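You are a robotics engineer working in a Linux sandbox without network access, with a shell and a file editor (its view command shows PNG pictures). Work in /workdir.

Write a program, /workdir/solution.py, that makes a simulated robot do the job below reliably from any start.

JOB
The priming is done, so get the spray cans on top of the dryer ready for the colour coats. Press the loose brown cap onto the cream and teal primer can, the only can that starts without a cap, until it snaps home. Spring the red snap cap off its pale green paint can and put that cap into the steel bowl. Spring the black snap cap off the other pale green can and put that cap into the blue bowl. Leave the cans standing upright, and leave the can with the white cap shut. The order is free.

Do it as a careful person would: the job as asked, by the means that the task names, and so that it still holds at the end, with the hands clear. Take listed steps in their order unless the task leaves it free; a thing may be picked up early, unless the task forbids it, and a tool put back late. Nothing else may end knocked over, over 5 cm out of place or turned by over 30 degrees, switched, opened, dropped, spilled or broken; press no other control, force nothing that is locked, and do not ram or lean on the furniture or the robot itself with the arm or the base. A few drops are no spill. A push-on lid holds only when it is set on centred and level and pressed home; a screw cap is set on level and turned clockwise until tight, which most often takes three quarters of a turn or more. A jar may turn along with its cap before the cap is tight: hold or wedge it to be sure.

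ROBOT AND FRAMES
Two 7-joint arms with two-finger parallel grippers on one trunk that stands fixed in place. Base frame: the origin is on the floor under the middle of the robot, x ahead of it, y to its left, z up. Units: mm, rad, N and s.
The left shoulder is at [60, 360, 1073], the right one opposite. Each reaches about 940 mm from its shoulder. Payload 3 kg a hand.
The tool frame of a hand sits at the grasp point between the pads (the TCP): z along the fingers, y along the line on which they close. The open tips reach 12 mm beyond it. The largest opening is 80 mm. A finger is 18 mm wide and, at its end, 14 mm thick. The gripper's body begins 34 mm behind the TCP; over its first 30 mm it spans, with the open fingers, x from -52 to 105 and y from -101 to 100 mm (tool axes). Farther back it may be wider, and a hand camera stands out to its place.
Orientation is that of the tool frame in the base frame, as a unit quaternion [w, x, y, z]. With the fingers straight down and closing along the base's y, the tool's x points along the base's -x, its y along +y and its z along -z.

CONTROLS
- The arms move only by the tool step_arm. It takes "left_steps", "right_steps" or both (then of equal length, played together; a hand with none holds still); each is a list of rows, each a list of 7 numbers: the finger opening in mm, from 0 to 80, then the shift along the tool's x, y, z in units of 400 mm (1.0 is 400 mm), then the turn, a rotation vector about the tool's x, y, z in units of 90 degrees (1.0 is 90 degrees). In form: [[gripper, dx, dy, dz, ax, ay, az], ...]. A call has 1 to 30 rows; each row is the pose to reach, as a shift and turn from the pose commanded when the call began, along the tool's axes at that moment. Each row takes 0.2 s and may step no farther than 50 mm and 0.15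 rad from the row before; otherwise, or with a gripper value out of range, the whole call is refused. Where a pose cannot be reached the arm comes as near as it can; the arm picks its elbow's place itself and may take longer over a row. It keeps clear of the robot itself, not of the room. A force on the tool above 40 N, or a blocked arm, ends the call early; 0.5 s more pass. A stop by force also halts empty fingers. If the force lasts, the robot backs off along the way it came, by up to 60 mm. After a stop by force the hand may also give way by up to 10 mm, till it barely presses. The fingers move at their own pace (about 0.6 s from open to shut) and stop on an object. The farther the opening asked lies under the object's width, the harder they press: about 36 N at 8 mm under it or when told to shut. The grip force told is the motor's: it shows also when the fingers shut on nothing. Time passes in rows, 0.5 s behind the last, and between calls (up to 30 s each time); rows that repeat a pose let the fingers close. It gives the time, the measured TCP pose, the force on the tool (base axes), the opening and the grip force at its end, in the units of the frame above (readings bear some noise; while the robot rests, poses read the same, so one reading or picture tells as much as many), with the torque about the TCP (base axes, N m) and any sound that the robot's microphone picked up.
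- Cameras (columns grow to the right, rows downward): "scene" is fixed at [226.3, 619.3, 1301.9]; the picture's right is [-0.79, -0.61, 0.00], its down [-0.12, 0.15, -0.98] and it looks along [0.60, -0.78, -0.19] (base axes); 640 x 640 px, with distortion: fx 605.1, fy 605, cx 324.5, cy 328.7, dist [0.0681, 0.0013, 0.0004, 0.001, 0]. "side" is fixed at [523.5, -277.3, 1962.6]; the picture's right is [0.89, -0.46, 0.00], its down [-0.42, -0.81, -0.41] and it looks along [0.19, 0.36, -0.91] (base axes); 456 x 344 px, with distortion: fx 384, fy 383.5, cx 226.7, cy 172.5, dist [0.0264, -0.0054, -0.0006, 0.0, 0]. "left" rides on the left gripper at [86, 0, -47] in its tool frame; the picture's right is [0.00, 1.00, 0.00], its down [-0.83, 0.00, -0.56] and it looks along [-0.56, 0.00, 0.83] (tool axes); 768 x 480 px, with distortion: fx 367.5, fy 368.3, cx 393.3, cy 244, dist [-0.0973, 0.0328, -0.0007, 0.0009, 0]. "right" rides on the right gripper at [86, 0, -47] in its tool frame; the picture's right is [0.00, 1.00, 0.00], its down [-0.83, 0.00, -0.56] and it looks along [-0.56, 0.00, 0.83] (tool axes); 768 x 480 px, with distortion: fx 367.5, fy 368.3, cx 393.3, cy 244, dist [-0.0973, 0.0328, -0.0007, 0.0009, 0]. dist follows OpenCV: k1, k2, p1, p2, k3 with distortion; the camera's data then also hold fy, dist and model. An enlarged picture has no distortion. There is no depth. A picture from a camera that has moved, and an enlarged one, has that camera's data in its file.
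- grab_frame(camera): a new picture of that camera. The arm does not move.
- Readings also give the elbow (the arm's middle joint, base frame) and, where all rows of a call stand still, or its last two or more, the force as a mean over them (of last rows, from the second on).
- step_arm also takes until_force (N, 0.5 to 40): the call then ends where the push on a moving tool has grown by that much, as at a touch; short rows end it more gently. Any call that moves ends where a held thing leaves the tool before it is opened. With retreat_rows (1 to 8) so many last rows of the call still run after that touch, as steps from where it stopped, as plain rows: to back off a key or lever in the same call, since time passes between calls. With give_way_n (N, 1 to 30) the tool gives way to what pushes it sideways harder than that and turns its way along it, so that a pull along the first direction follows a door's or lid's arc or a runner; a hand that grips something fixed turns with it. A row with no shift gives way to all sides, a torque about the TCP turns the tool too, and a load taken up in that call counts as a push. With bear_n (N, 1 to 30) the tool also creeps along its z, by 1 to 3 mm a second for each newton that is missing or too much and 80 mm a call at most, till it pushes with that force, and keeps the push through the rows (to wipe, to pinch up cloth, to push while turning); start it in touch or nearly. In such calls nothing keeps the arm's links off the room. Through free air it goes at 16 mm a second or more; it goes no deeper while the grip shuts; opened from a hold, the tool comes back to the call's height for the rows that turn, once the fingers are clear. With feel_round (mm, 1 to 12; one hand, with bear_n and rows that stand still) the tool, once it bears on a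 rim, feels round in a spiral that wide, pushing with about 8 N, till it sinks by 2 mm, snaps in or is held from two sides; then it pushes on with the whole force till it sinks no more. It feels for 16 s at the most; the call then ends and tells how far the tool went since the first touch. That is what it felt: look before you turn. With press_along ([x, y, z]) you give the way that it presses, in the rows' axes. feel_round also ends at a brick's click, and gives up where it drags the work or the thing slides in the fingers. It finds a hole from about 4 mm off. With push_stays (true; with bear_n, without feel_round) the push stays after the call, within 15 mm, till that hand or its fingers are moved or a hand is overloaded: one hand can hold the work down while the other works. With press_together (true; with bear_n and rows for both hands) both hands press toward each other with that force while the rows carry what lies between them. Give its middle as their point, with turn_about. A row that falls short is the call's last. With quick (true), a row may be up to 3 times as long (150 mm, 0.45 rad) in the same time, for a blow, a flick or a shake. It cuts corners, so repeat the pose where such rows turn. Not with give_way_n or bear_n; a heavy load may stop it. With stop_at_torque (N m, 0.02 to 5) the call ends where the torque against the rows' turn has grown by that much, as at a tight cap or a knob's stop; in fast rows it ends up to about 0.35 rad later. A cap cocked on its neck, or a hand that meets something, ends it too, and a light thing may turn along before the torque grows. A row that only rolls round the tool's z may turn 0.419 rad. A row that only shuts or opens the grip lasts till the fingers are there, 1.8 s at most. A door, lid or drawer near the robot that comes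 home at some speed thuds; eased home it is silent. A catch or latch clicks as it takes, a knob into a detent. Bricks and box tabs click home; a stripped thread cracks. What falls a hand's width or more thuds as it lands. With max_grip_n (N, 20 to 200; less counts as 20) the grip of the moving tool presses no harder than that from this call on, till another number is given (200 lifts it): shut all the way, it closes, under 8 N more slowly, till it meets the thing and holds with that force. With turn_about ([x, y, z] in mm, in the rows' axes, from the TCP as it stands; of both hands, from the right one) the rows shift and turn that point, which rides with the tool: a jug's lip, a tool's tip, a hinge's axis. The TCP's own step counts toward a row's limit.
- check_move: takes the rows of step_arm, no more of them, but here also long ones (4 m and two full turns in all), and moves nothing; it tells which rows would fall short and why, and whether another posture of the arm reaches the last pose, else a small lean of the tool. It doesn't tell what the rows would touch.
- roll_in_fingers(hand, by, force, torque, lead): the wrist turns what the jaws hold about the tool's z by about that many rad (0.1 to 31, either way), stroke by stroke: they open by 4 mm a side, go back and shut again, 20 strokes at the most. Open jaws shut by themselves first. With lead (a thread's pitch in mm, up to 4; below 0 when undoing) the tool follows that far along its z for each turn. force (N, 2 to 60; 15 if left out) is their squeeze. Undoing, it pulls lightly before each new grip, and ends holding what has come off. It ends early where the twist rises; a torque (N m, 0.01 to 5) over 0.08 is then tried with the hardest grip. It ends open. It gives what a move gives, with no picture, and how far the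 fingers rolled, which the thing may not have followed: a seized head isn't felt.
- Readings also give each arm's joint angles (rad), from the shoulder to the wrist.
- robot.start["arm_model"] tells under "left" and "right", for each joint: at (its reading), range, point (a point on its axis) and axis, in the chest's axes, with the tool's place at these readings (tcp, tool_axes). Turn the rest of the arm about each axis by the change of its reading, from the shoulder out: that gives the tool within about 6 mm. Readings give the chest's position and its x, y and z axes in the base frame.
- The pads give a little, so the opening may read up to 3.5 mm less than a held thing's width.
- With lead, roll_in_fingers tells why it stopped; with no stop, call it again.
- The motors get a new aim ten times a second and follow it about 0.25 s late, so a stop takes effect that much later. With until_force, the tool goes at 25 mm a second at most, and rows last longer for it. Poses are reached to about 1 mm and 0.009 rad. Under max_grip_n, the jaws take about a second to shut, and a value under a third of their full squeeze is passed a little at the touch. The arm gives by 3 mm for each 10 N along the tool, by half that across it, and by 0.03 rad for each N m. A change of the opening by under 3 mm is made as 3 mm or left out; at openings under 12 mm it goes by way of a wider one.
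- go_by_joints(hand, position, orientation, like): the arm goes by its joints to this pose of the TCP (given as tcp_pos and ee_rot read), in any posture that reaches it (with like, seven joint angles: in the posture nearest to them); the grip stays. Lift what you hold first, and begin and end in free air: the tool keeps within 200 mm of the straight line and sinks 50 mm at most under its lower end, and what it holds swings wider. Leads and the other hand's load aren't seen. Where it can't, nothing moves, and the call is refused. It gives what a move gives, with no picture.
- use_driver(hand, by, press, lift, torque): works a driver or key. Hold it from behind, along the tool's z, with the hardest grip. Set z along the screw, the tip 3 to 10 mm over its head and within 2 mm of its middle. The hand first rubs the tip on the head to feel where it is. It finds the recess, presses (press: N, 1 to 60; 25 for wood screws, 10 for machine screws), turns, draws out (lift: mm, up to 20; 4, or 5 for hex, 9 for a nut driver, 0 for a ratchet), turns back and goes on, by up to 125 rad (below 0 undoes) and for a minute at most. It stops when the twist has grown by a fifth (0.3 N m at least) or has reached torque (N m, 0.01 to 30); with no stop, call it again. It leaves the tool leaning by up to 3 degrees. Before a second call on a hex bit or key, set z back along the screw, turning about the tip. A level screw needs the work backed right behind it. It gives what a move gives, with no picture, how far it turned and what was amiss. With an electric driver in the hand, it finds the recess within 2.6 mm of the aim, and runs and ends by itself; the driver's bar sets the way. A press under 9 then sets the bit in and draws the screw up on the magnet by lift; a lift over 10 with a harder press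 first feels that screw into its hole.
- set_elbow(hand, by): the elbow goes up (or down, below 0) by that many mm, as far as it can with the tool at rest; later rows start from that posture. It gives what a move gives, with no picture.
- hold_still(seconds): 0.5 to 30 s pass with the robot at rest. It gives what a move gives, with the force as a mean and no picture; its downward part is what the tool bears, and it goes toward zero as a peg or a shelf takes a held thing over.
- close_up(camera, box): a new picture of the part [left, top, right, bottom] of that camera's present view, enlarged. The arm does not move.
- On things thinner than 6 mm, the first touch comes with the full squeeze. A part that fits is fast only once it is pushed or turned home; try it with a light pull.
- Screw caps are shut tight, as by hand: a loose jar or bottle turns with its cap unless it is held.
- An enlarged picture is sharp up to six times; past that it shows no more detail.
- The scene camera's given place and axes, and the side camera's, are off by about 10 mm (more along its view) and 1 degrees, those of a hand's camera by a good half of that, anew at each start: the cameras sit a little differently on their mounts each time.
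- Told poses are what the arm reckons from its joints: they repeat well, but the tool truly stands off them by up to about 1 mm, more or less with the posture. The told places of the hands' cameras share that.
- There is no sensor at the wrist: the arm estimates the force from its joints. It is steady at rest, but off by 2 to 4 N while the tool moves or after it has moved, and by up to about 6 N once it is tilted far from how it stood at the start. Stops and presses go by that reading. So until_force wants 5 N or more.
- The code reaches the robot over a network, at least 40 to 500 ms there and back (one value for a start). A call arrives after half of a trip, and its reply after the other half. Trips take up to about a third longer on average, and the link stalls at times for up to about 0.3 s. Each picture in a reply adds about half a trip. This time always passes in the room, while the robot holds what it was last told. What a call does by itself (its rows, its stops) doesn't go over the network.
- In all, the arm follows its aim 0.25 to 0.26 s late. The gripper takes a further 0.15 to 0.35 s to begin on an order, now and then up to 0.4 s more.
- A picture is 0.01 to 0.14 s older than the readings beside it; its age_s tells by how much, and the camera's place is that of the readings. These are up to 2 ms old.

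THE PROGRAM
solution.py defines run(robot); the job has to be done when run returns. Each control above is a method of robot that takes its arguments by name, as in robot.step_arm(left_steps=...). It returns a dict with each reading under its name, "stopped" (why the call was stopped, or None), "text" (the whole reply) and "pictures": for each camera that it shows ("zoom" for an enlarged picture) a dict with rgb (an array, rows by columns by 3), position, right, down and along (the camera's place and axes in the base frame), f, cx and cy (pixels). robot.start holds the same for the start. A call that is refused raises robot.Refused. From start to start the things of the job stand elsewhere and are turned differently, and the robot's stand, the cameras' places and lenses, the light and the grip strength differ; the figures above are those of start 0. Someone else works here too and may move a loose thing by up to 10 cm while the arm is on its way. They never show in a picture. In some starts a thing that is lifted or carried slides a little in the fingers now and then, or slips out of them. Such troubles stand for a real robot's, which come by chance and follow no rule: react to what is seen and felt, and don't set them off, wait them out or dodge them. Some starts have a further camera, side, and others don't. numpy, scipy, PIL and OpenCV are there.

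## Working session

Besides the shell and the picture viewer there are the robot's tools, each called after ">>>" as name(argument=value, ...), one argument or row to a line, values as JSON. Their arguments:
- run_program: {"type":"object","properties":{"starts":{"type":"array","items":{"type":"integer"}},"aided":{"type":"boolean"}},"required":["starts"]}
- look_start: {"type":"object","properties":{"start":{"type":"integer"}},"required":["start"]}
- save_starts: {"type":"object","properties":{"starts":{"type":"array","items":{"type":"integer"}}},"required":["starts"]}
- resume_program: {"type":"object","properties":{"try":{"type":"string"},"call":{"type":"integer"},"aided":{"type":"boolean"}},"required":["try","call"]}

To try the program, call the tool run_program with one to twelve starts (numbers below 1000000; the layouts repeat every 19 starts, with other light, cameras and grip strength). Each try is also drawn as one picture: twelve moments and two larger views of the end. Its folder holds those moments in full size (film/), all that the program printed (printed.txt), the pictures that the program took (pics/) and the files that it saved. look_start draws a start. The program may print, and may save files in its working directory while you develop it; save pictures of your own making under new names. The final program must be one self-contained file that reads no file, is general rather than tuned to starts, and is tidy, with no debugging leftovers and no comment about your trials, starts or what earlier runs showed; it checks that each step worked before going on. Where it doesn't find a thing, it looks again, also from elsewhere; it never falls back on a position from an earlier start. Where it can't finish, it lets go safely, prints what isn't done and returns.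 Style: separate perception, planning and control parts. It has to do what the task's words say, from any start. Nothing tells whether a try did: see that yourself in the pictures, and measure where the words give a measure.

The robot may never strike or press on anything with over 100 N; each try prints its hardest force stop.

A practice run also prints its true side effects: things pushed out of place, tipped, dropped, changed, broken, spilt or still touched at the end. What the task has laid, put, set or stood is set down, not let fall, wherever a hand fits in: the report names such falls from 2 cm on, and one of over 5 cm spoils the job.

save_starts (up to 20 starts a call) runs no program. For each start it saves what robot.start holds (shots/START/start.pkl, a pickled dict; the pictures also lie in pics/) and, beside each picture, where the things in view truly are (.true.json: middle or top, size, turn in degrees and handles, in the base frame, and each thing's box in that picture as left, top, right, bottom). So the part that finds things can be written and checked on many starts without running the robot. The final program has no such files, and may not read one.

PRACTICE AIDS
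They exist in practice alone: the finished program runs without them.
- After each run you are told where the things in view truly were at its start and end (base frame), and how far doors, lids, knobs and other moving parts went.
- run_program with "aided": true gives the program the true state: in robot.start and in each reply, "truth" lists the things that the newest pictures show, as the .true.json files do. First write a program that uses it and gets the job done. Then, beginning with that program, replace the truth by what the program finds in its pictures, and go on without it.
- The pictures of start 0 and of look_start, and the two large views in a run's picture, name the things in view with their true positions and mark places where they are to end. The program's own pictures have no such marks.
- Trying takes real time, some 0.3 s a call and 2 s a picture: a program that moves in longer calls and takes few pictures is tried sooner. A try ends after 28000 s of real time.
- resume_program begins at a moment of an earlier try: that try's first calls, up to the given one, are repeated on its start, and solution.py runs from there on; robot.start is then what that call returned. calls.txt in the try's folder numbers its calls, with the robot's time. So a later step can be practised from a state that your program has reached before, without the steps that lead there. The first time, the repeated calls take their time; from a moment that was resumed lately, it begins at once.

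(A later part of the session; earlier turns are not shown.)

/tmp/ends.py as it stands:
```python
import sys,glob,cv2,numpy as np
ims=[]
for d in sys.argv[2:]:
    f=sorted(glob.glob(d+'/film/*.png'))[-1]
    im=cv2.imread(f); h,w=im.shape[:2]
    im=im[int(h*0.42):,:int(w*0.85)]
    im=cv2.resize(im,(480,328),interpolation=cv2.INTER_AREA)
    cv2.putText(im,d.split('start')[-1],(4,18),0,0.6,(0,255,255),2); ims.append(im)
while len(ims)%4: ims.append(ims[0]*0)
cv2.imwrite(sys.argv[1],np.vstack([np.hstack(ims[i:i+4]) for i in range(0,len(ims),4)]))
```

View /tmp/ends1.png

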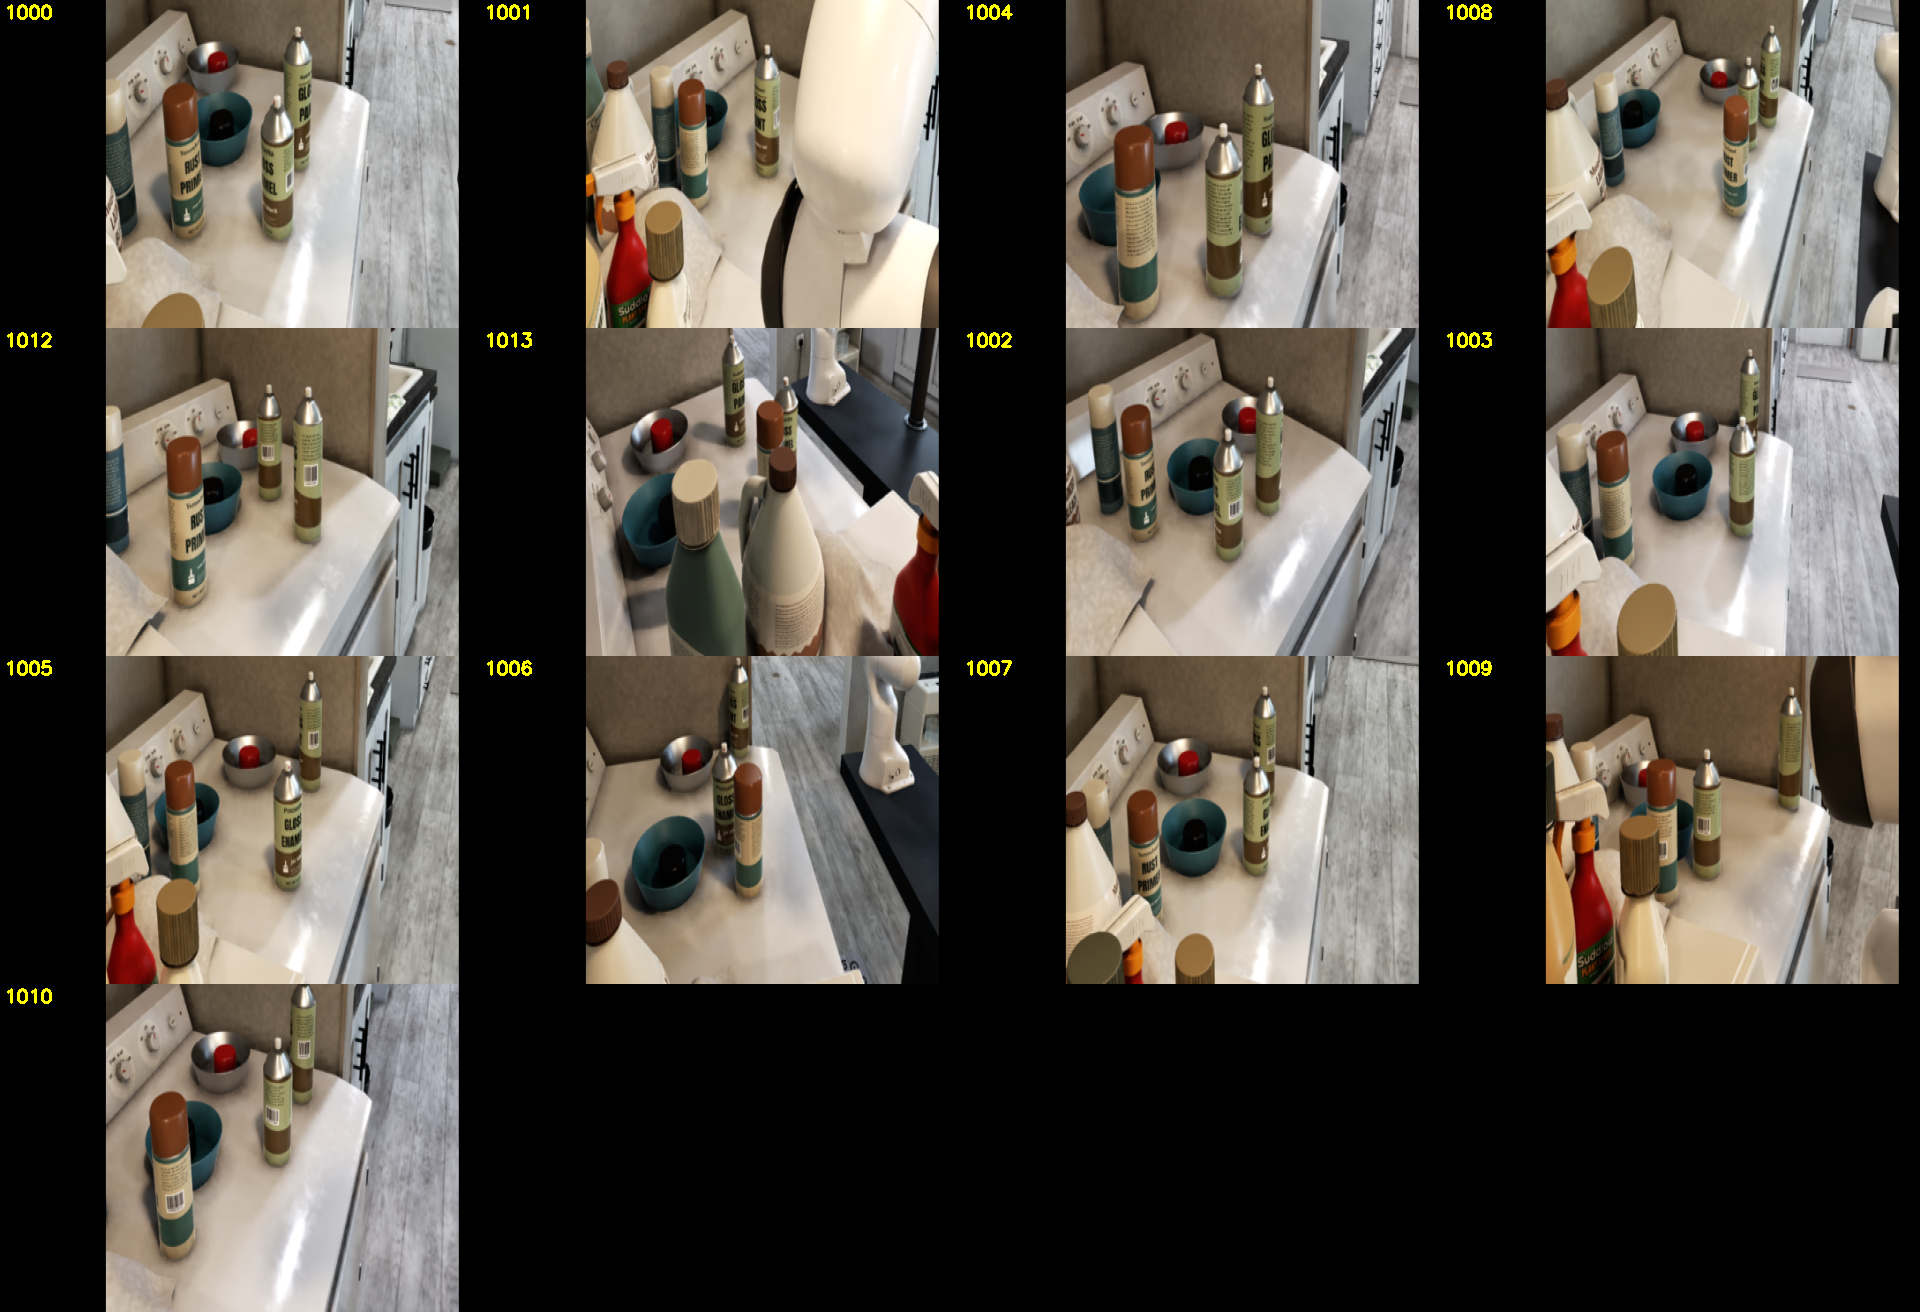

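View /workdir/runs/022_start1009/film.png

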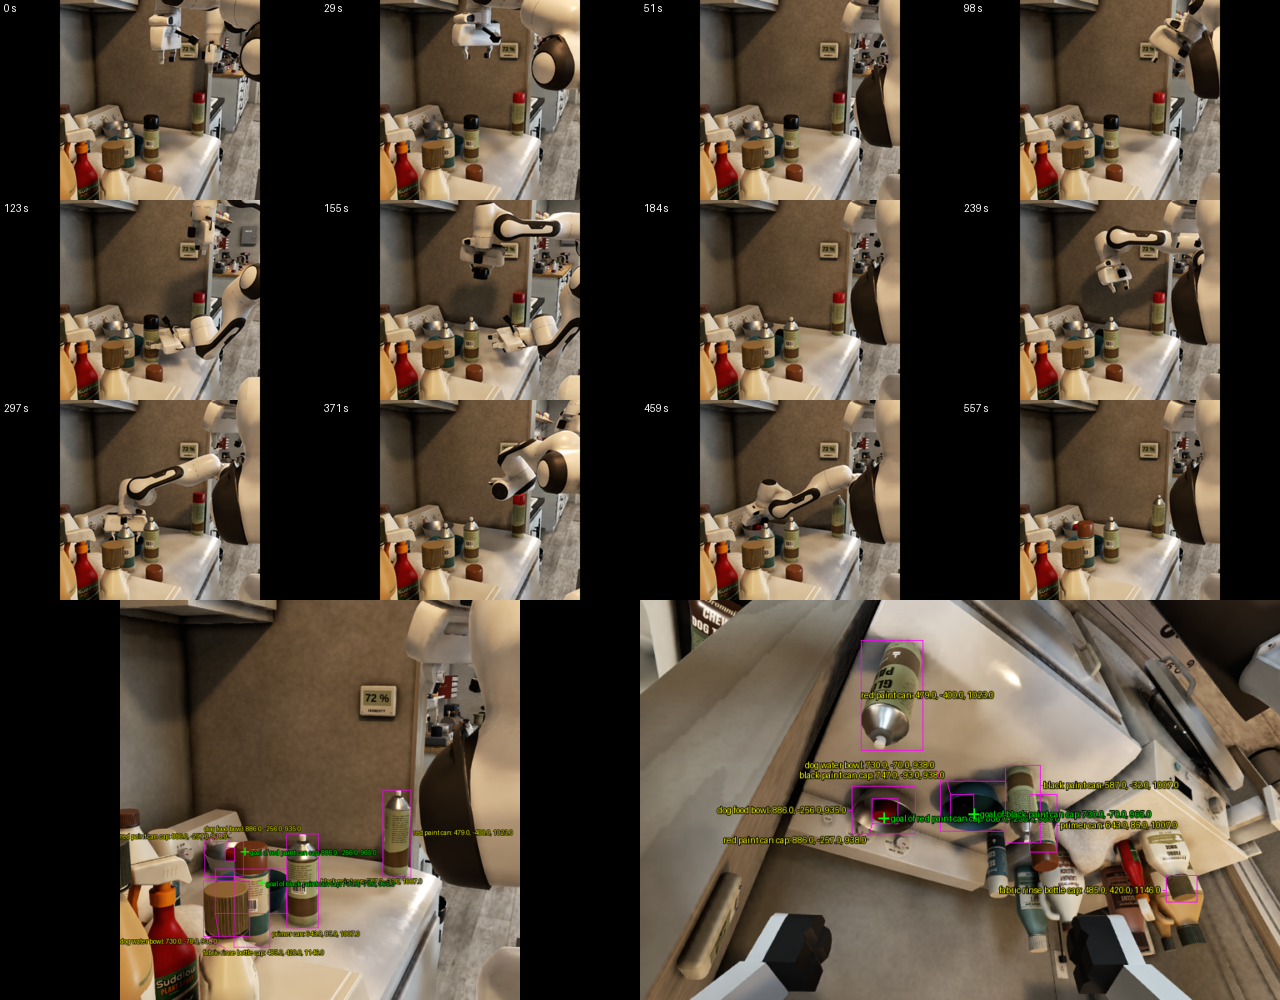

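>>> run_program(
  starts=[1011,1014,1015,1016,1017,1018,2345,3456,45678,56789,678901,789012],
)

```text
start 1011: the program ran to its end; ended at 447 s after 256 calls; force stops 0; side effects: none; picture: runs/023_start1011/film.png
truly, at the start (base frame, mm): primer can middle [760.0, 250.0, 1007.0], turned 0.0 degrees; red paint can middle [616.0, -29.0, 1023.0], turned 148.0 degrees; red paint can cap middle [616.0, -29.0, 1116.0], turned 148.0 degrees; dog food bowl middle [778.0, -214.0, 935.0], turned -10.0 degrees; black paint can middle [711.0, 81.0, 1007.0], turned -121.0 degrees; black paint can cap middle [711.0, 81.0, 1084.0], turned -121.0 degrees; dog water bowl middle [882.0, 90.0, 938.0], turned -157.0 degrees; fabric rinse bottle cap middle [585.0, 570.0, 1146.0], turned -48.0 degrees; fabric rinse bottle middle [585.0, 570.0, 1069.0], turned -48.0 degrees; primer can cap middle [610.0, 260.0, 934.0], turned 0.0 degrees; stain spray trigger middle [701.0, 600.0, 1150.0], turned to -0.0 degrees (shut 0.0, open 20.0); stain spray middle [690.0, 570.0, 1083.0], turned -110.0 degrees; white pressing cloth middle [736.0, 448.0, 995.0], its own corners [[705.0, 289.0, 937.0], [802.0, 439.0, 970.0], [815.0, 594.0, 971.0], [594.0, 516.0, 971.0]], 51% lying open; washer start button middle [439.0, 468.0, 881.0], slid to -0.0 (shut 0.0, open 4.0)
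truly, at the end (base frame, mm): primer can middle [761.0, 249.0, 1007.0], turned 0.0 degrees; red paint can middle [617.0, -29.0, 1023.0], turned 148.0 degrees; red paint can cap middle [778.0, -215.0, 938.0], turned 149.0 degrees; dog food bowl middle [778.0, -214.0, 935.0], turned -10.0 degrees; black paint can middle [712.0, 82.0, 1007.0], turned -120.0 degrees; black paint can cap middle [879.0, 88.0, 938.0], turned 86.0 degrees; dog water bowl middle [882.0, 90.0, 938.0], turned -157.0 degrees
truly, parts that move: stain spray trigger turns from 0 (shut) to 20 (open) degrees: -0 at the start, -0 to -0 on the way, -0 at the end; washer start button slides from 0 (shut) to 4 (open) mm: -0 at the start, -0 to -0 on the way, -0 at the end; dryer door turns from 0 (shut) to 130 (open) degrees: 0 at the start, 0 to 0 on the way, 0 at the end; dryer start button slides from 0 (shut) to 4 (open) mm: -0 at the start, -0 to -0 on the way, -0 at the end; dryer heat dial turns from 0 (shut) to 100 (open) degrees: 50 at the start, 50 to 50 on the way, 50 at the end; dryer timer turns from 0 (shut) to 150 (open) degrees: 0 at the start, 0 to 0 on the way, 0 at the end; washer power button slides from 0 (shut) to 4 (open) mm: -0 at the start, -0 to -0 on the way, -0 at the end
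The job is done.

start 1014: the program ran to its end; ended at 454 s after 269 calls; force stops 0; side effects: none; picture: runs/023_start1014/film.png
truly, at the start (base frame, mm): primer can middle [841.0, 220.0, 1007.0], turned -73.0 degrees; red paint can middle [668.0, -1.0, 1023.0], turned -92.0 degrees; red paint can cap middle [668.0, -1.0, 1116.0], turned -92.0 degrees; dog food bowl middle [940.0, -159.0, 935.0], turned -81.0 degrees; black paint can middle [701.0, 149.0, 1007.0], turned -55.0 degrees; black paint can cap middle [701.0, 149.0, 1084.0], turned -55.0 degrees; dog water bowl middle [861.0, 70.0, 938.0], turned 5.0 degrees; fabric rinse bottle cap middle [635.0, 570.0, 1146.0], turned -48.0 degrees; fabric rinse bottle middle [635.0, 570.0, 1069.0], turned -48.0 degrees
truly, at the end (base frame, mm): primer can middle [841.0, 220.0, 1007.0], turned -72.0 degrees; red paint can middle [668.0, 0.0, 1023.0], turned -92.0 degrees; red paint can cap middle [927.0, -163.0, 938.0], turned -156.0 degrees; dog food bowl middle [940.0, -159.0, 935.0], turned -81.0 degrees; black paint can middle [700.0, 149.0, 1007.0], turned -55.0 degrees; black paint can cap middle [849.0, 64.0, 938.0], turned 98.0 degrees; dog water bowl middle [861.0, 70.0, 938.0], turned 5.0 degrees
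truly, parts that move: dryer door turns from 0 (shut) to 130 (open) degrees: 0 at the start, 0 to 0 on the way, 0 at the end; dryer heat dial turns from 0 (shut) to 100 (open) degrees: 50 at the start, 50 to 50 on the way, 50 at the end; dryer timer turns from 0 (shut) to 150 (open) degrees: 0 at the start, 0 to 0 on the way, 0 at the end; dryer start button slides from 0 (shut) to 4 (open) mm: -0 at the start, -0 to -0 on the way, -0 at the end; washer start button slides from 0 (shut) to 4 (open) mm: -0 at the start, -0 to -0 on the way, -0 at the end; washer power button slides from 0 (shut) to 4 (open) mm: -0 at the start, -0 to -0 on the way, -0 at the end
The job is done.

start 1015: the program ran to its end; ended at 441 s after 269 calls; force stops 0; side effects: none; picture: runs/023_start1015/film.png
truly, at the start (base frame, mm): primer can middle [750.0, 166.0, 1007.0], turned 179.0 degrees; red paint can middle [568.0, -235.0, 1023.0], turned 12.0 degrees; red paint can cap middle [568.0, -235.0, 1116.0], turned 12.0 degrees; dog food bowl middle [858.0, -265.0, 935.0], turned -2.0 degrees; black paint can middle [625.0, 6.0, 1007.0], turned -99.0 degrees; black paint can cap middle [625.0, 6.0, 1084.0], turned -99.0 degrees; dog water bowl middle [921.0, -2.0, 938.0], turned -102.0 degrees; fabric rinse bottle cap middle [535.0, 520.0, 1146.0], turned -48.0 degrees; primer can cap middle [560.0, 210.0, 934.0], turned 0.0 degrees
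truly, at the end (base frame, mm): primer can middle [750.0, 166.0, 1007.0], turned 179.0 degrees; red paint can middle [567.0, -236.0, 1023.0], turned 12.0 degrees; red paint can cap middle [855.0, -265.0, 938.0], turned 160.0 degrees; dog food bowl middle [858.0, -265.0, 935.0], turned -2.0 degrees; black paint can middle [627.0, 5.0, 1007.0], turned -99.0 degrees; black paint can cap middle [897.0, -12.0, 938.0], turned 134.0 degrees; dog water bowl middle [920.0, -2.0, 938.0], turned -103.0 degrees
truly, parts that move: dryer door turns from 0 (shut) to 130 (open) degrees: 0 at the start, 0 to 0 on the way, 0 at the end; dryer heat dial turns from 0 (shut) to 100 (open) degrees: 50 at the start, 50 to 50 on the way, 50 at the end; dryer start button slides from 0 (shut) to 4 (open) mm: -0 at the start, -0 to -0 on the way, -0 at the end; dryer timer turns from 0 (shut) to 150 (open) degrees: 0 at the start, 0 to 0 on the way, 0 at the end; washer start button slides from 0 (shut) to 4 (open) mm: -0 at the start, -0 to -0 on the way, -0 at the end; washer power button slides from 0 (shut) to 4 (open) mm: -0 at the start, -0 to -0 on the way, -0 at the end
The job is done.

start 1016: the program ran to its end; ended at 350 s after 213 calls; force stops 0; side effects: none; picture: runs/023_start1016/film.png
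truly, at the start (base frame, mm): primer can middle [634.0, 127.0, 1007.0], turned -36.0 degrees; red paint can middle [631.0, -261.0, 1023.0], turned -136.0 degrees; red paint can cap middle [631.0, -261.0, 1116.0], turned -136.0 degrees; dog food bowl middle [830.0, -143.0, 935.0], turned -138.0 degrees; black paint can middle [636.0, 10.0, 1007.0], turned 152.0 degrees; black paint can cap middle [636.0, 10.0, 1084.0], turned 152.0 degrees; dog water bowl middle [896.0, 103.0, 938.0], turned -88.0 degrees; primer can cap middle [610.0, 260.0, 934.0], turned 0.0 degrees
truly, at the end (base frame, mm): primer can middle [634.0, 127.0, 1007.0], turned -37.0 degrees; red paint can middle [632.0, -260.0, 1023.0], turned -136.0 degrees; red paint can cap middle [825.0, -146.0, 938.0], turned -16.0 degrees; dog food bowl middle [830.0, -143.0, 935.0], turned -138.0 degrees; black paint can middle [636.0, 10.0, 1007.0], turned 153.0 degrees; black paint can cap middle [888.0, 102.0, 938.0], turned -108.0 degrees; dog water bowl middle [896.0, 103.0, 938.0], turned -88.0 degrees
truly, parts that move: dryer door turns from 0 (shut) to 130 (open) degrees: 0 at the start, 0 to 0 on the way, 0 at the end; dryer heat dial turns from 0 (shut) to 100 (open) degrees: 50 at the start, 50 to 50 on the way, 50 at the end; dryer start button slides from 0 (shut) to 4 (open) mm: -0 at the start, -0 to -0 on the way, -0 at the end; dryer timer turns from 0 (shut) to 150 (open) degrees: 0 at the start, 0 to 0 on the way, 0 at the end; washer start button slides from 0 (shut) to 4 (open) mm: -0 at the start, -0 to -0 on the way, -0 at the end; washer power button slides from 0 (shut) to 4 (open) mm: -0 at the start, -0 to -0 on the way, -0 at the end
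The job is done.

start 1017: the program ran to its end; ended at 392 s after 236 calls; force stops 0; side effects: none; picture: runs/023_start1017/film.png
truly, at the start (base frame, mm): primer can middle [700.0, 179.0, 1007.0], turned 24.0 degrees; red paint can middle [504.0, -229.0, 1023.0], turned -176.0 degrees; red paint can cap middle [504.0, -229.0, 1116.0], turned -176.0 degrees; dog food bowl middle [705.0, -221.0, 935.0], turned 147.0 degrees; black paint can middle [537.0, 85.0, 1007.0], turned -130.0 degrees; black paint can cap middle [537.0, 85.0, 1084.0], turned -130.0 degrees; dog water bowl middle [881.0, 53.0, 938.0], turned 176.0 degrees; fabric rinse bottle cap middle [485.0, 520.0, 1146.0], turned -48.0 degrees; primer can cap middle [510.0, 210.0, 934.0], turned 0.0 degrees
truly, at the end (base frame, mm): primer can middle [701.0, 179.0, 1007.0], turned 24.0 degrees; red paint can middle [503.0, -229.0, 1023.0], turned -176.0 degrees; red paint can cap middle [704.0, -222.0, 938.0], turned -116.0 degrees; dog food bowl middle [705.0, -221.0, 935.0], turned 147.0 degrees; black paint can middle [536.0, 84.0, 1007.0], turned -130.0 degrees; black paint can cap middle [863.0, 43.0, 938.0], turned 89.0 degrees; dog water bowl middle [881.0, 53.0, 938.0], turned 176.0 degrees; fabric rinse bottle cap middle [485.0, 520.0, 1146.0], turned -48.0 degrees
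truly, parts that move: dryer door turns from 0 (shut) to 130 (open) degrees: 0 at the start, 0 to 0 on the way, 0 at the end; stain spray trigger turns from 0 (shut) to 20 (open) degrees: -0 at the start, -0 to -0 on the way, -0 at the end; dryer heat dial turns from 0 (shut) to 100 (open) degrees: 50 at the start, 50 to 50 on the way, 50 at the end; dryer start button slides from 0 (shut) to 4 (open) mm: -0 at the start, -0 to -0 on the way, -0 at the end; dryer timer turns from 0 (shut) to 150 (open) degrees: 0 at the start, 0 to 0 on the way, 0 at the end; washer start button slides from 0 (shut) to 4 (open) mm: -0 at the start, -0 to -0 on the way, -0 at the end; washer power button slides from 0 (shut) to 4 (open) mm: -0 at the start, -0 to -0 on the way, -0 at the end
The job is done.

start 1018: the program ran to its end; ended at 519 s after 320 calls; force stops 0; side effects: none; picture: runs/023_start1018/film.png
truly, at the start (base frame, mm): primer can middle [710.0, 67.0, 1007.0], turned -48.0 degrees; red paint can middle [727.0, -309.0, 1023.0], turned -74.0 degrees; red paint can cap middle [727.0, -309.0, 1116.0], turned -74.0 degrees; dog food bowl middle [931.0, -252.0, 935.0], turned -92.0 degrees; black paint can middle [664.0, -87.0, 1007.0], turned -10.0 degrees; black paint can cap middle [664.0, -87.0, 1084.0], turned -10.0 degrees; dog water bowl middle [874.0, -6.0, 938.0], turned 167.0 degrees; fabric rinse bottle cap middle [635.0, 470.0, 1146.0], turned -48.0 degrees; primer can cap middle [660.0, 160.0, 934.0], turned 0.0 degrees
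truly, at the end (base frame, mm): primer can middle [710.0, 67.0, 1007.0], turned -48.0 degrees; red paint can middle [728.0, -308.0, 1023.0], turned -80.0 degrees; red paint can cap middle [918.0, -252.0, 938.0], turned 96.0 degrees; dog food bowl middle [931.0, -252.0, 935.0], turned -92.0 degrees; black paint can middle [666.0, -88.0, 1007.0], turned -9.0 degrees; black paint can cap middle [855.0, -15.0, 938.0], turned -151.0 degrees; dog water bowl middle [874.0, -6.0, 938.0], turned 167.0 degrees
truly, parts that move: dryer heat dial turns from 0 (shut) to 100 (open) degrees: 50 at the start, 50 to 50 on the way, 50 at the end; dryer start button slides from 0 (shut) to 4 (open) mm: -0 at the start, -0 to -0 on the way, -0 at the end; dryer timer turns from 0 (shut) to 150 (open) degrees: 0 at the start, 0 to 0 on the way, 0 at the end; dryer door turns from 0 (shut) to 130 (open) degrees: 0 at the start, 0 to 0 on the way, 0 at the end; washer start button slides from 0 (shut) to 4 (open) mm: -0 at the start, -0 to -0 on the way, -0 at the end; washer power button slides from 0 (shut) to 4 (open) mm: -0 at the start, -0 to -0 on the way, -0 at the end
The job is done.

start 2345: the program ran to its end; ended at 440 s after 275 calls; force stops 0; side effects: none; picture: runs/023_start2345/film.png
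truly, at the start (base frame, mm): primer can middle [750.0, 166.0, 1007.0], turned 179.0 degrees; red paint can middle [568.0, -235.0, 1023.0], turned 12.0 degrees; red paint can cap middle [568.0, -235.0, 1116.0], turned 12.0 degrees; dog food bowl middle [858.0, -265.0, 935.0], turned -2.0 degrees; black paint can middle [625.0, 6.0, 1007.0], turned -99.0 degrees; black paint can cap middle [625.0, 6.0, 1084.0], turned -99.0 degrees; dog water bowl middle [921.0, -2.0, 938.0], turned -102.0 degrees; fabric rinse bottle cap middle [535.0, 520.0, 1146.0], turned -48.0 degrees; stain spray trigger middle [651.0, 550.0, 1150.0], turned to -0.0 degrees (shut 0.0, open 20.0); stain spray middle [640.0, 520.0, 1083.0], turned -110.0 degrees; bleach jug middle [809.0, 379.0, 1090.0], turned -55.0 degrees; white pressing cloth middle [686.0, 398.0, 995.0], its own corners [[655.0, 239.0, 937.0], [752.0, 389.0, 970.0], [765.0, 544.0, 971.0], [544.0, 466.0, 971.0]], 51% lying open; fabric rinse bottle middle [535.0, 520.0, 1069.0], turned -48.0 degrees; primer can cap middle [560.0, 210.0, 934.0], turned 0.0 degrees; seal conditioner can cap middle [890.0, 200.0, 1091.0], turned 0.0 degrees; laundry detergent jug cap middle [600.0, 650.0, 1239.0], turned -48.0 degrees
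truly, at the end (base frame, mm): primer can middle [750.0, 166.0, 1007.0], turned 179.0 degrees; red paint can middle [568.0, -236.0, 1023.0], turned 12.0 degrees; red paint can cap middle [856.0, -264.0, 938.0], turned 3.0 degrees; dog food bowl middle [858.0, -265.0, 935.0], turned -2.0 degrees; black paint can middle [625.0, 6.0, 1007.0], turned -99.0 degrees; black paint can cap middle [902.0, -11.0, 938.0], turned 132.0 degrees; dog water bowl middle [920.0, -2.0, 938.0], turned -103.0 degrees
truly, parts that move: stain spray trigger turns from 0 (shut) to 20 (open) degrees: -0 at the start, -0 to -0 on the way, -0 at the end; dryer door turns from 0 (shut) to 130 (open) degrees: 0 at the start, 0 to 0 on the way, 0 at the end; dryer heat dial turns from 0 (shut) to 100 (open) degrees: 50 at the start, 50 to 50 on the way, 50 at the end; dryer start button slides from 0 (shut) to 4 (open) mm: -0 at the start, -0 to -0 on the way, -0 at the end; dryer timer turns from 0 (shut) to 150 (open) degrees: 0 at the start, 0 to 0 on the way, 0 at the end; washer start button slides from 0 (shut) to 4 (open) mm: -0 at the start, -0 to -0 on the way, -0 at the end; washer power button slides from 0 (shut) to 4 (open) mm: -0 at the start, -0 to -0 on the way, -0 at the end
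The job is done.

start 3456: the program ran to its end; ended at 441 s after 228 calls; force stops 0; side effects: none; picture: runs/023_start3456/film.png
truly, at the start (base frame, mm): primer can middle [772.0, 131.0, 1007.0], turned 14.0 degrees; red paint can middle [624.0, -316.0, 1023.0], turned 104.0 degrees; red paint can cap middle [624.0, -316.0, 1116.0], turned 104.0 degrees; dog food bowl middle [816.0, -289.0, 935.0], turned -59.0 degrees; black paint can middle [561.0, 11.0, 1007.0], turned -127.0 degrees; black paint can cap middle [561.0, 11.0, 1084.0], turned -127.0 degrees; dog water bowl middle [862.0, -17.0, 938.0], turned -174.0 degrees; primer can cap middle [560.0, 160.0, 934.0], turned 0.0 degrees; fabric rinse bottle cap middle [535.0, 470.0, 1146.0], turned -48.0 degrees
truly, at the end (base frame, mm): primer can middle [773.0, 130.0, 1007.0], turned 14.0 degrees; red paint can middle [624.0, -315.0, 1023.0], turned 103.0 degrees; red paint can cap middle [817.0, -292.0, 938.0], turned -96.0 degrees; dog food bowl middle [816.0, -289.0, 935.0], turned -59.0 degrees; black paint can middle [561.0, 12.0, 1007.0], turned -128.0 degrees; black paint can cap middle [849.0, -23.0, 938.0], turned 70.0 degrees; dog water bowl middle [862.0, -17.0, 938.0], turned -174.0 degrees
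truly, parts that move: dryer door turns from 0 (shut) to 130 (open) degrees: 0 at the start, 0 to 0 on the way, 0 at the end; dryer start button slides from 0 (shut) to 4 (open) mm: -0 at the start, -0 to -0 on the way, -0 at the end; dryer heat dial turns from 0 (shut) to 100 (open) degrees: 50 at the start, 50 to 50 on the way, 50 at the end; dryer timer turns from 0 (shut) to 150 (open) degrees: 0 at the start, 0 to 0 on the way, 0 at the end; washer start button slides from 0 (shut) to 4 (open) mm: -0 at the start, -0 to -0 on the way, -0 at the end; stain spray trigger turns from 0 (shut) to 20 (open) degrees: -0 at the start, -0 to -0 on the way, -0 at the end; washer power button slides from 0 (shut) to 4 (open) mm: -0 at the start, -0 to -0 on the way, -0 at the end
The job is done.

start 45678: the program ran to its end; ended at 451 s after 263 calls; force stops 0; side effects: none; picture: runs/023_start45678/film.png
truly, at the start (base frame, mm): primer can middle [642.0, 85.0, 1007.0], turned 84.0 degrees; red paint can middle [490.0, -436.0, 1023.0], turned -18.0 degrees; red paint can cap middle [490.0, -436.0, 1116.0], turned -18.0 degrees; dog food bowl middle [886.0, -256.0, 935.0], turned 89.0 degrees; black paint can middle [587.0, -32.0, 1007.0], turned 74.0 degrees; black paint can cap middle [587.0, -32.0, 1084.0], turned 74.0 degrees; dog water bowl middle [730.0, -70.0, 938.0], turned 0.0 degrees; fabric rinse bottle cap middle [485.0, 420.0, 1146.0], turned -48.0 degrees; primer can cap middle [510.0, 110.0, 934.0], turned 0.0 degrees; stain spray trigger middle [601.0, 450.0, 1150.0], turned to -0.0 degrees (shut 0.0, open 20.0); fabric rinse bottle middle [485.0, 420.0, 1069.0], turned -48.0 degrees; white pressing cloth middle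 [636.0, 298.0, 995.0], its own corners [[605.0, 139.0, 937.0], [702.0, 289.0, 970.0], [715.0, 444.0, 971.0], [494.0, 366.0, 971.0]], 51% lying open; stain spray middle [590.0, 420.0, 1083.0], turned -110.0 degrees; bleach jug middle [759.0, 279.0, 1090.0], turned -55.0 degrees; seal conditioner can cap middle [840.0, 100.0, 1091.0], turned 0.0 degrees; laundry detergent jug cap middle [550.0, 550.0, 1239.0], turned -48.0 degrees
truly, at the end (base frame, mm): primer can middle [643.0, 85.0, 1007.0], turned 84.0 degrees; red paint can middle [481.0, -399.0, 1023.0], turned -17.0 degrees; red paint can cap middle [887.0, -256.0, 938.0], turned 83.0 degrees; dog food bowl middle [886.0, -256.0, 935.0], turned 89.0 degrees; black paint can middle [587.0, -33.0, 1007.0], turned 73.0 degrees; black paint can cap middle [730.0, -71.0, 938.0], turned 39.0 degrees; dog water bowl middle [730.0, -70.0, 938.0], turned 0.0 degrees; fabric rinse bottle cap middle [485.0, 420.0, 1146.0], turned -48.0 degrees
truly, parts that move: stain spray trigger turns from 0 (shut) to 20 (open) degrees: -0 at the start, -0 to -0 on the way, -0 at the end; dryer door turns from 0 (shut) to 130 (open) degrees: 0 at the start, 0 to 0 on the way, 0 at the end; dryer timer turns from 0 (shut) to 150 (open) degrees: 0 at the start, 0 to 0 on the way, 0 at the end; dryer heat dial turns from 0 (shut) to 100 (open) degrees: 50 at the start, 50 to 50 on the way, 50 at the end; dryer start button slides from 0 (shut) to 4 (open) mm: -0 at the start, -0 to -0 on the way, -0 at the end; washer start button slides from 0 (shut) to 4 (open) mm: -0 at the start, -0 to -0 on the way, -0 at the end; washer power button slides from 0 (shut) to 4 (open) mm: -0 at the start, -0 to -0 on the way, -0 at the end
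The job is done.

start 56789: the program ran to its end; ended at 425 s after 225 calls; force stops 0; side effects: none; picture: runs/023_start56789/film.png
truly, at the start (base frame, mm): primer can middle [772.0, 131.0, 1007.0], turned 14.0 degrees; red paint can middle [624.0, -316.0, 1023.0], turned 104.0 degrees; red paint can cap middle [624.0, -316.0, 1116.0], turned 104.0 degrees; dog food bowl middle [816.0, -289.0, 935.0], turned -59.0 degrees; black paint can middle [561.0, 11.0, 1007.0], turned -127.0 degrees; black paint can cap middle [561.0, 11.0, 1084.0], turned -127.0 degrees; dog water bowl middle [862.0, -17.0, 938.0], turned -174.0 degrees; fabric rinse bottle cap middle [535.0, 470.0, 1146.0], turned -48.0 degrees; primer can cap middle [560.0, 160.0, 934.0], turned 0.0 degrees; fabric rinse bottle middle [535.0, 470.0, 1069.0], turned -48.0 degrees; stain spray trigger middle [651.0, 500.0, 1150.0], turned to -0.0 degrees (shut 0.0, open 20.0); stain spray middle [640.0, 470.0, 1083.0], turned -110.0 degrees; white pressing cloth middle [686.0, 348.0, 995.0], its own corners [[655.0, 189.0, 937.0], [752.0, 339.0, 970.0], [765.0, 494.0, 971.0], [544.0, 416.0, 971.0]], 51% lying open
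truly, at the end (base frame, mm): primer can middle [772.0, 131.0, 1007.0], turned 14.0 degrees; red paint can middle [625.0, -315.0, 1023.0], turned 104.0 degrees; red paint can cap middle [815.0, -288.0, 938.0], turned 68.0 degrees; dog food bowl middle [816.0, -289.0, 935.0], turned -59.0 degrees; black paint can middle [561.0, 11.0, 1007.0], turned -127.0 degrees; black paint can cap middle [853.0, -23.0, 938.0], turned 73.0 degrees; dog water bowl middle [862.0, -17.0, 938.0], turned -174.0 degrees
truly, parts that move: stain spray trigger turns from 0 (shut) to 20 (open) degrees: -0 at the start, -0 to -0 on the way, -0 at the end; dryer door turns from 0 (shut) to 130 (open) degrees: 0 at the start, 0 to 0 on the way, 0 at the end; dryer start button slides from 0 (shut) to 4 (open) mm: -0 at the start, -0 to -0 on the way, -0 at the end; dryer heat dial turns from 0 (shut) to 100 (open) degrees: 50 at the start, 50 to 50 on the way, 50 at the end; dryer timer turns from 0 (shut) to 150 (open) degrees: 0 at the start, 0 to 0 on the way, 0 at the end; washer start button slides from 0 (shut) to 4 (open) mm: -0 at the start, -0 to -0 on the way, -0 at the end; washer power button slides from 0 (shut) to 4 (open) mm: -0 at the start, -0 to -0 on the way, -0 at the end
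The job is done.

start 678901: the program ran to its end; ended at 502 s after 259 calls; force stops 0; side effects: none; picture: runs/023_start678901/film.png
truly, at the start (base frame, mm): primer can middle [807.0, 162.0, 1007.0], turned -112.0 degrees; red paint can middle [623.0, -52.0, 1023.0], turned -109.0 degrees; red paint can cap middle [623.0, -52.0, 1116.0], turned -109.0 degrees; dog food bowl middle [964.0, -270.0, 935.0], turned -44.0 degrees; black paint can middle [622.0, 109.0, 1007.0], turned 142.0 degrees; black paint can cap middle [622.0, 109.0, 1084.0], turned 142.0 degrees; dog water bowl middle [831.0, -45.0, 938.0], turned 85.0 degrees; fabric rinse bottle cap middle [585.0, 520.0, 1146.0], turned -48.0 degrees; stain spray trigger middle [701.0, 550.0, 1150.0], turned to -0.0 degrees (shut 0.0, open 20.0); fabric rinse bottle middle [585.0, 520.0, 1069.0], turned -48.0 degrees; stain spray middle [690.0, 520.0, 1083.0], turned -110.0 degrees; primer can cap middle [610.0, 210.0, 934.0], turned 0.0 degrees; white pressing cloth middle [736.0, 398.0, 995.0], its own corners [[705.0, 239.0, 937.0], [802.0, 389.0, 970.0], [815.0, 544.0, 971.0], [594.0, 466.0, 971.0]], 51% lying open; bleach jug middle [859.0, 379.0, 1090.0], turned -55.0 degrees
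truly, at the end (base frame, mm): primer can middle [807.0, 162.0, 1007.0], turned -112.0 degrees; red paint can middle [623.0, -52.0, 1023.0], turned -109.0 degrees; red paint can cap middle [947.0, -268.0, 938.0], turned 165.0 degrees; dog food bowl middle [964.0, -270.0, 935.0], turned -44.0 degrees; black paint can middle [623.0, 110.0, 1007.0], turned 141.0 degrees; black paint can cap middle [829.0, -54.0, 938.0], turned -179.0 degrees; dog water bowl middle [831.0, -45.0, 938.0], turned 85.0 degrees
truly, parts that move: stain spray trigger turns from 0 (shut) to 20 (open) degrees: -0 at the start, -0 to -0 on the way, -0 at the end; dryer door turns from 0 (shut) to 130 (open) degrees: 0 at the start, 0 to 0 on the way, 0 at the end; dryer heat dial turns from 0 (shut) to 100 (open) degrees: 50 at the start, 50 to 50 on the way, 50 at the end; dryer timer turns from 0 (shut) to 150 (open) degrees: 0 at the start, 0 to 0 on the way, 0 at the end; dryer start button slides from 0 (shut) to 4 (open) mm: -0 at the start, -0 to -0 on the way, -0 at the end; washer start button slides from 0 (shut) to 4 (open) mm: -0 at the start, -0 to -0 on the way, -0 at the end; washer power button slides from 0 (shut) to 4 (open) mm: -0 at the start, -0 to -0 on the way, -0 at the end
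The job is done.

start 789012: the program ran to its end; ended at 423 s after 238 calls; force stops 0; side effects: none; picture: runs/023_start789012/film.png
truly, at the start (base frame, mm): primer can middle [693.0, 132.0, 1007.0], turned -7.0 degrees; red paint can middle [664.0, -287.0, 1023.0], turned 108.0 degrees; red paint can cap middle [664.0, -287.0, 1116.0], turned 108.0 degrees; dog food bowl middle [846.0, -223.0, 935.0], turned -112.0 degrees; black paint can middle [738.0, 28.0, 1007.0], turned 178.0 degrees; black paint can cap middle [738.0, 28.0, 1084.0], turned 178.0 degrees; dog water bowl middle [880.0, 80.0, 938.0], turned 0.0 degrees; fabric rinse bottle cap middle [635.0, 570.0, 1146.0], turned -48.0 degrees; primer can cap middle [660.0, 260.0, 934.0], turned 0.0 degrees; stain spray trigger middle [751.0, 600.0, 1150.0], turned to -0.0 degrees (shut 0.0, open 20.0); fabric rinse bottle middle [635.0, 570.0, 1069.0], turned -48.0 degrees; white pressing cloth middle [786.0, 448.0, 995.0], its own corners [[755.0, 289.0, 937.0], [852.0, 439.0, 970.0], [865.0, 594.0, 971.0], [644.0, 516.0, 971.0]], 51% lying open; stain spray middle [740.0, 570.0, 1083.0], turned -110.0 degrees; bleach jug middle [909.0, 429.0, 1090.0], turned -55.0 degrees; seal conditioner can cap middle [990.0, 250.0, 1091.0], turned 0.0 degrees
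truly, at the end (base frame, mm): primer can middle [657.0, 120.0, 1007.0], turned -7.0 degrees; red paint can middle [663.0, -287.0, 1023.0], turned 107.0 degrees; red paint can cap middle [828.0, -208.0, 938.0], turned 167.0 degrees; dog food bowl middle [846.0, -223.0, 935.0], turned -112.0 degrees; black paint can middle [739.0, 28.0, 1007.0], turned 179.0 degrees; black paint can cap middle [877.0, 91.0, 938.0], turned -134.0 degrees; dog water bowl middle [880.0, 80.0, 938.0], turned 0.0 degrees; primer can cap middle [657.0, 120.0, 1084.0], turned 1.0 degrees
truly, parts that move: stain spray trigger turns from 0 (shut) to 20 (open) degrees: -0 at the start, -0 to -0 on the way, -0 at the end; dryer heat dial turns from 0 (shut) to 100 (open) degrees: 50 at the start, 50 to 50 on the way, 50 at the end; dryer start button slides from 0 (shut) to 4 (open) mm: -0 at the start, -0 to -0 on the way, -0 at the end; dryer timer turns from 0 (shut) to 150 (open) degrees: 0 at the start, 0 to 0 on the way, 0 at the end; washer start button slides from 0 (shut) to 4 (open) mm: -0 at the start, -0 to -0 on the way, -0 at the end; washer power button slides from 0 (shut) to 4 (open) mm: -0 at the start, -0 to -0 on the way, -0 at the end
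The job is done.
```

```bash
cd /workdir && python /tmp/ends.py /tmp/ends2.png runs/023_* && cmp solution.py runs/023_start789012/solution.py && echo same; grep -nE "open\(|pickle|truth|imwrite|TODO|start [0-9]|trial|debug" solution.py; grep -n "print(" solution.py; python -m pyflakes solution.py 2>&1 | head -5
```

```text
same
483:        trials = values + spread * rng.normal(size=(60 * count ** 2, count))
484:        trials[0] = values
485:        misses = offsets[some] - (rest[some] + trials @ slopes[some].T)[..., None]
487:        values = trials[(support * np.exp(-0.02 * norm(trials) ** 2)).argmax()]
1946:                print(f"Trouble: {trouble}.")
1951:        print(f"Not done: {'; '.join(left)}." if left else "The job is done.")
1953:            print(f"The {name} {kind} was not made out at the last look.")
1961:        print(f"Trouble: {trouble}.")
python3.13: No module named pyflakes
```

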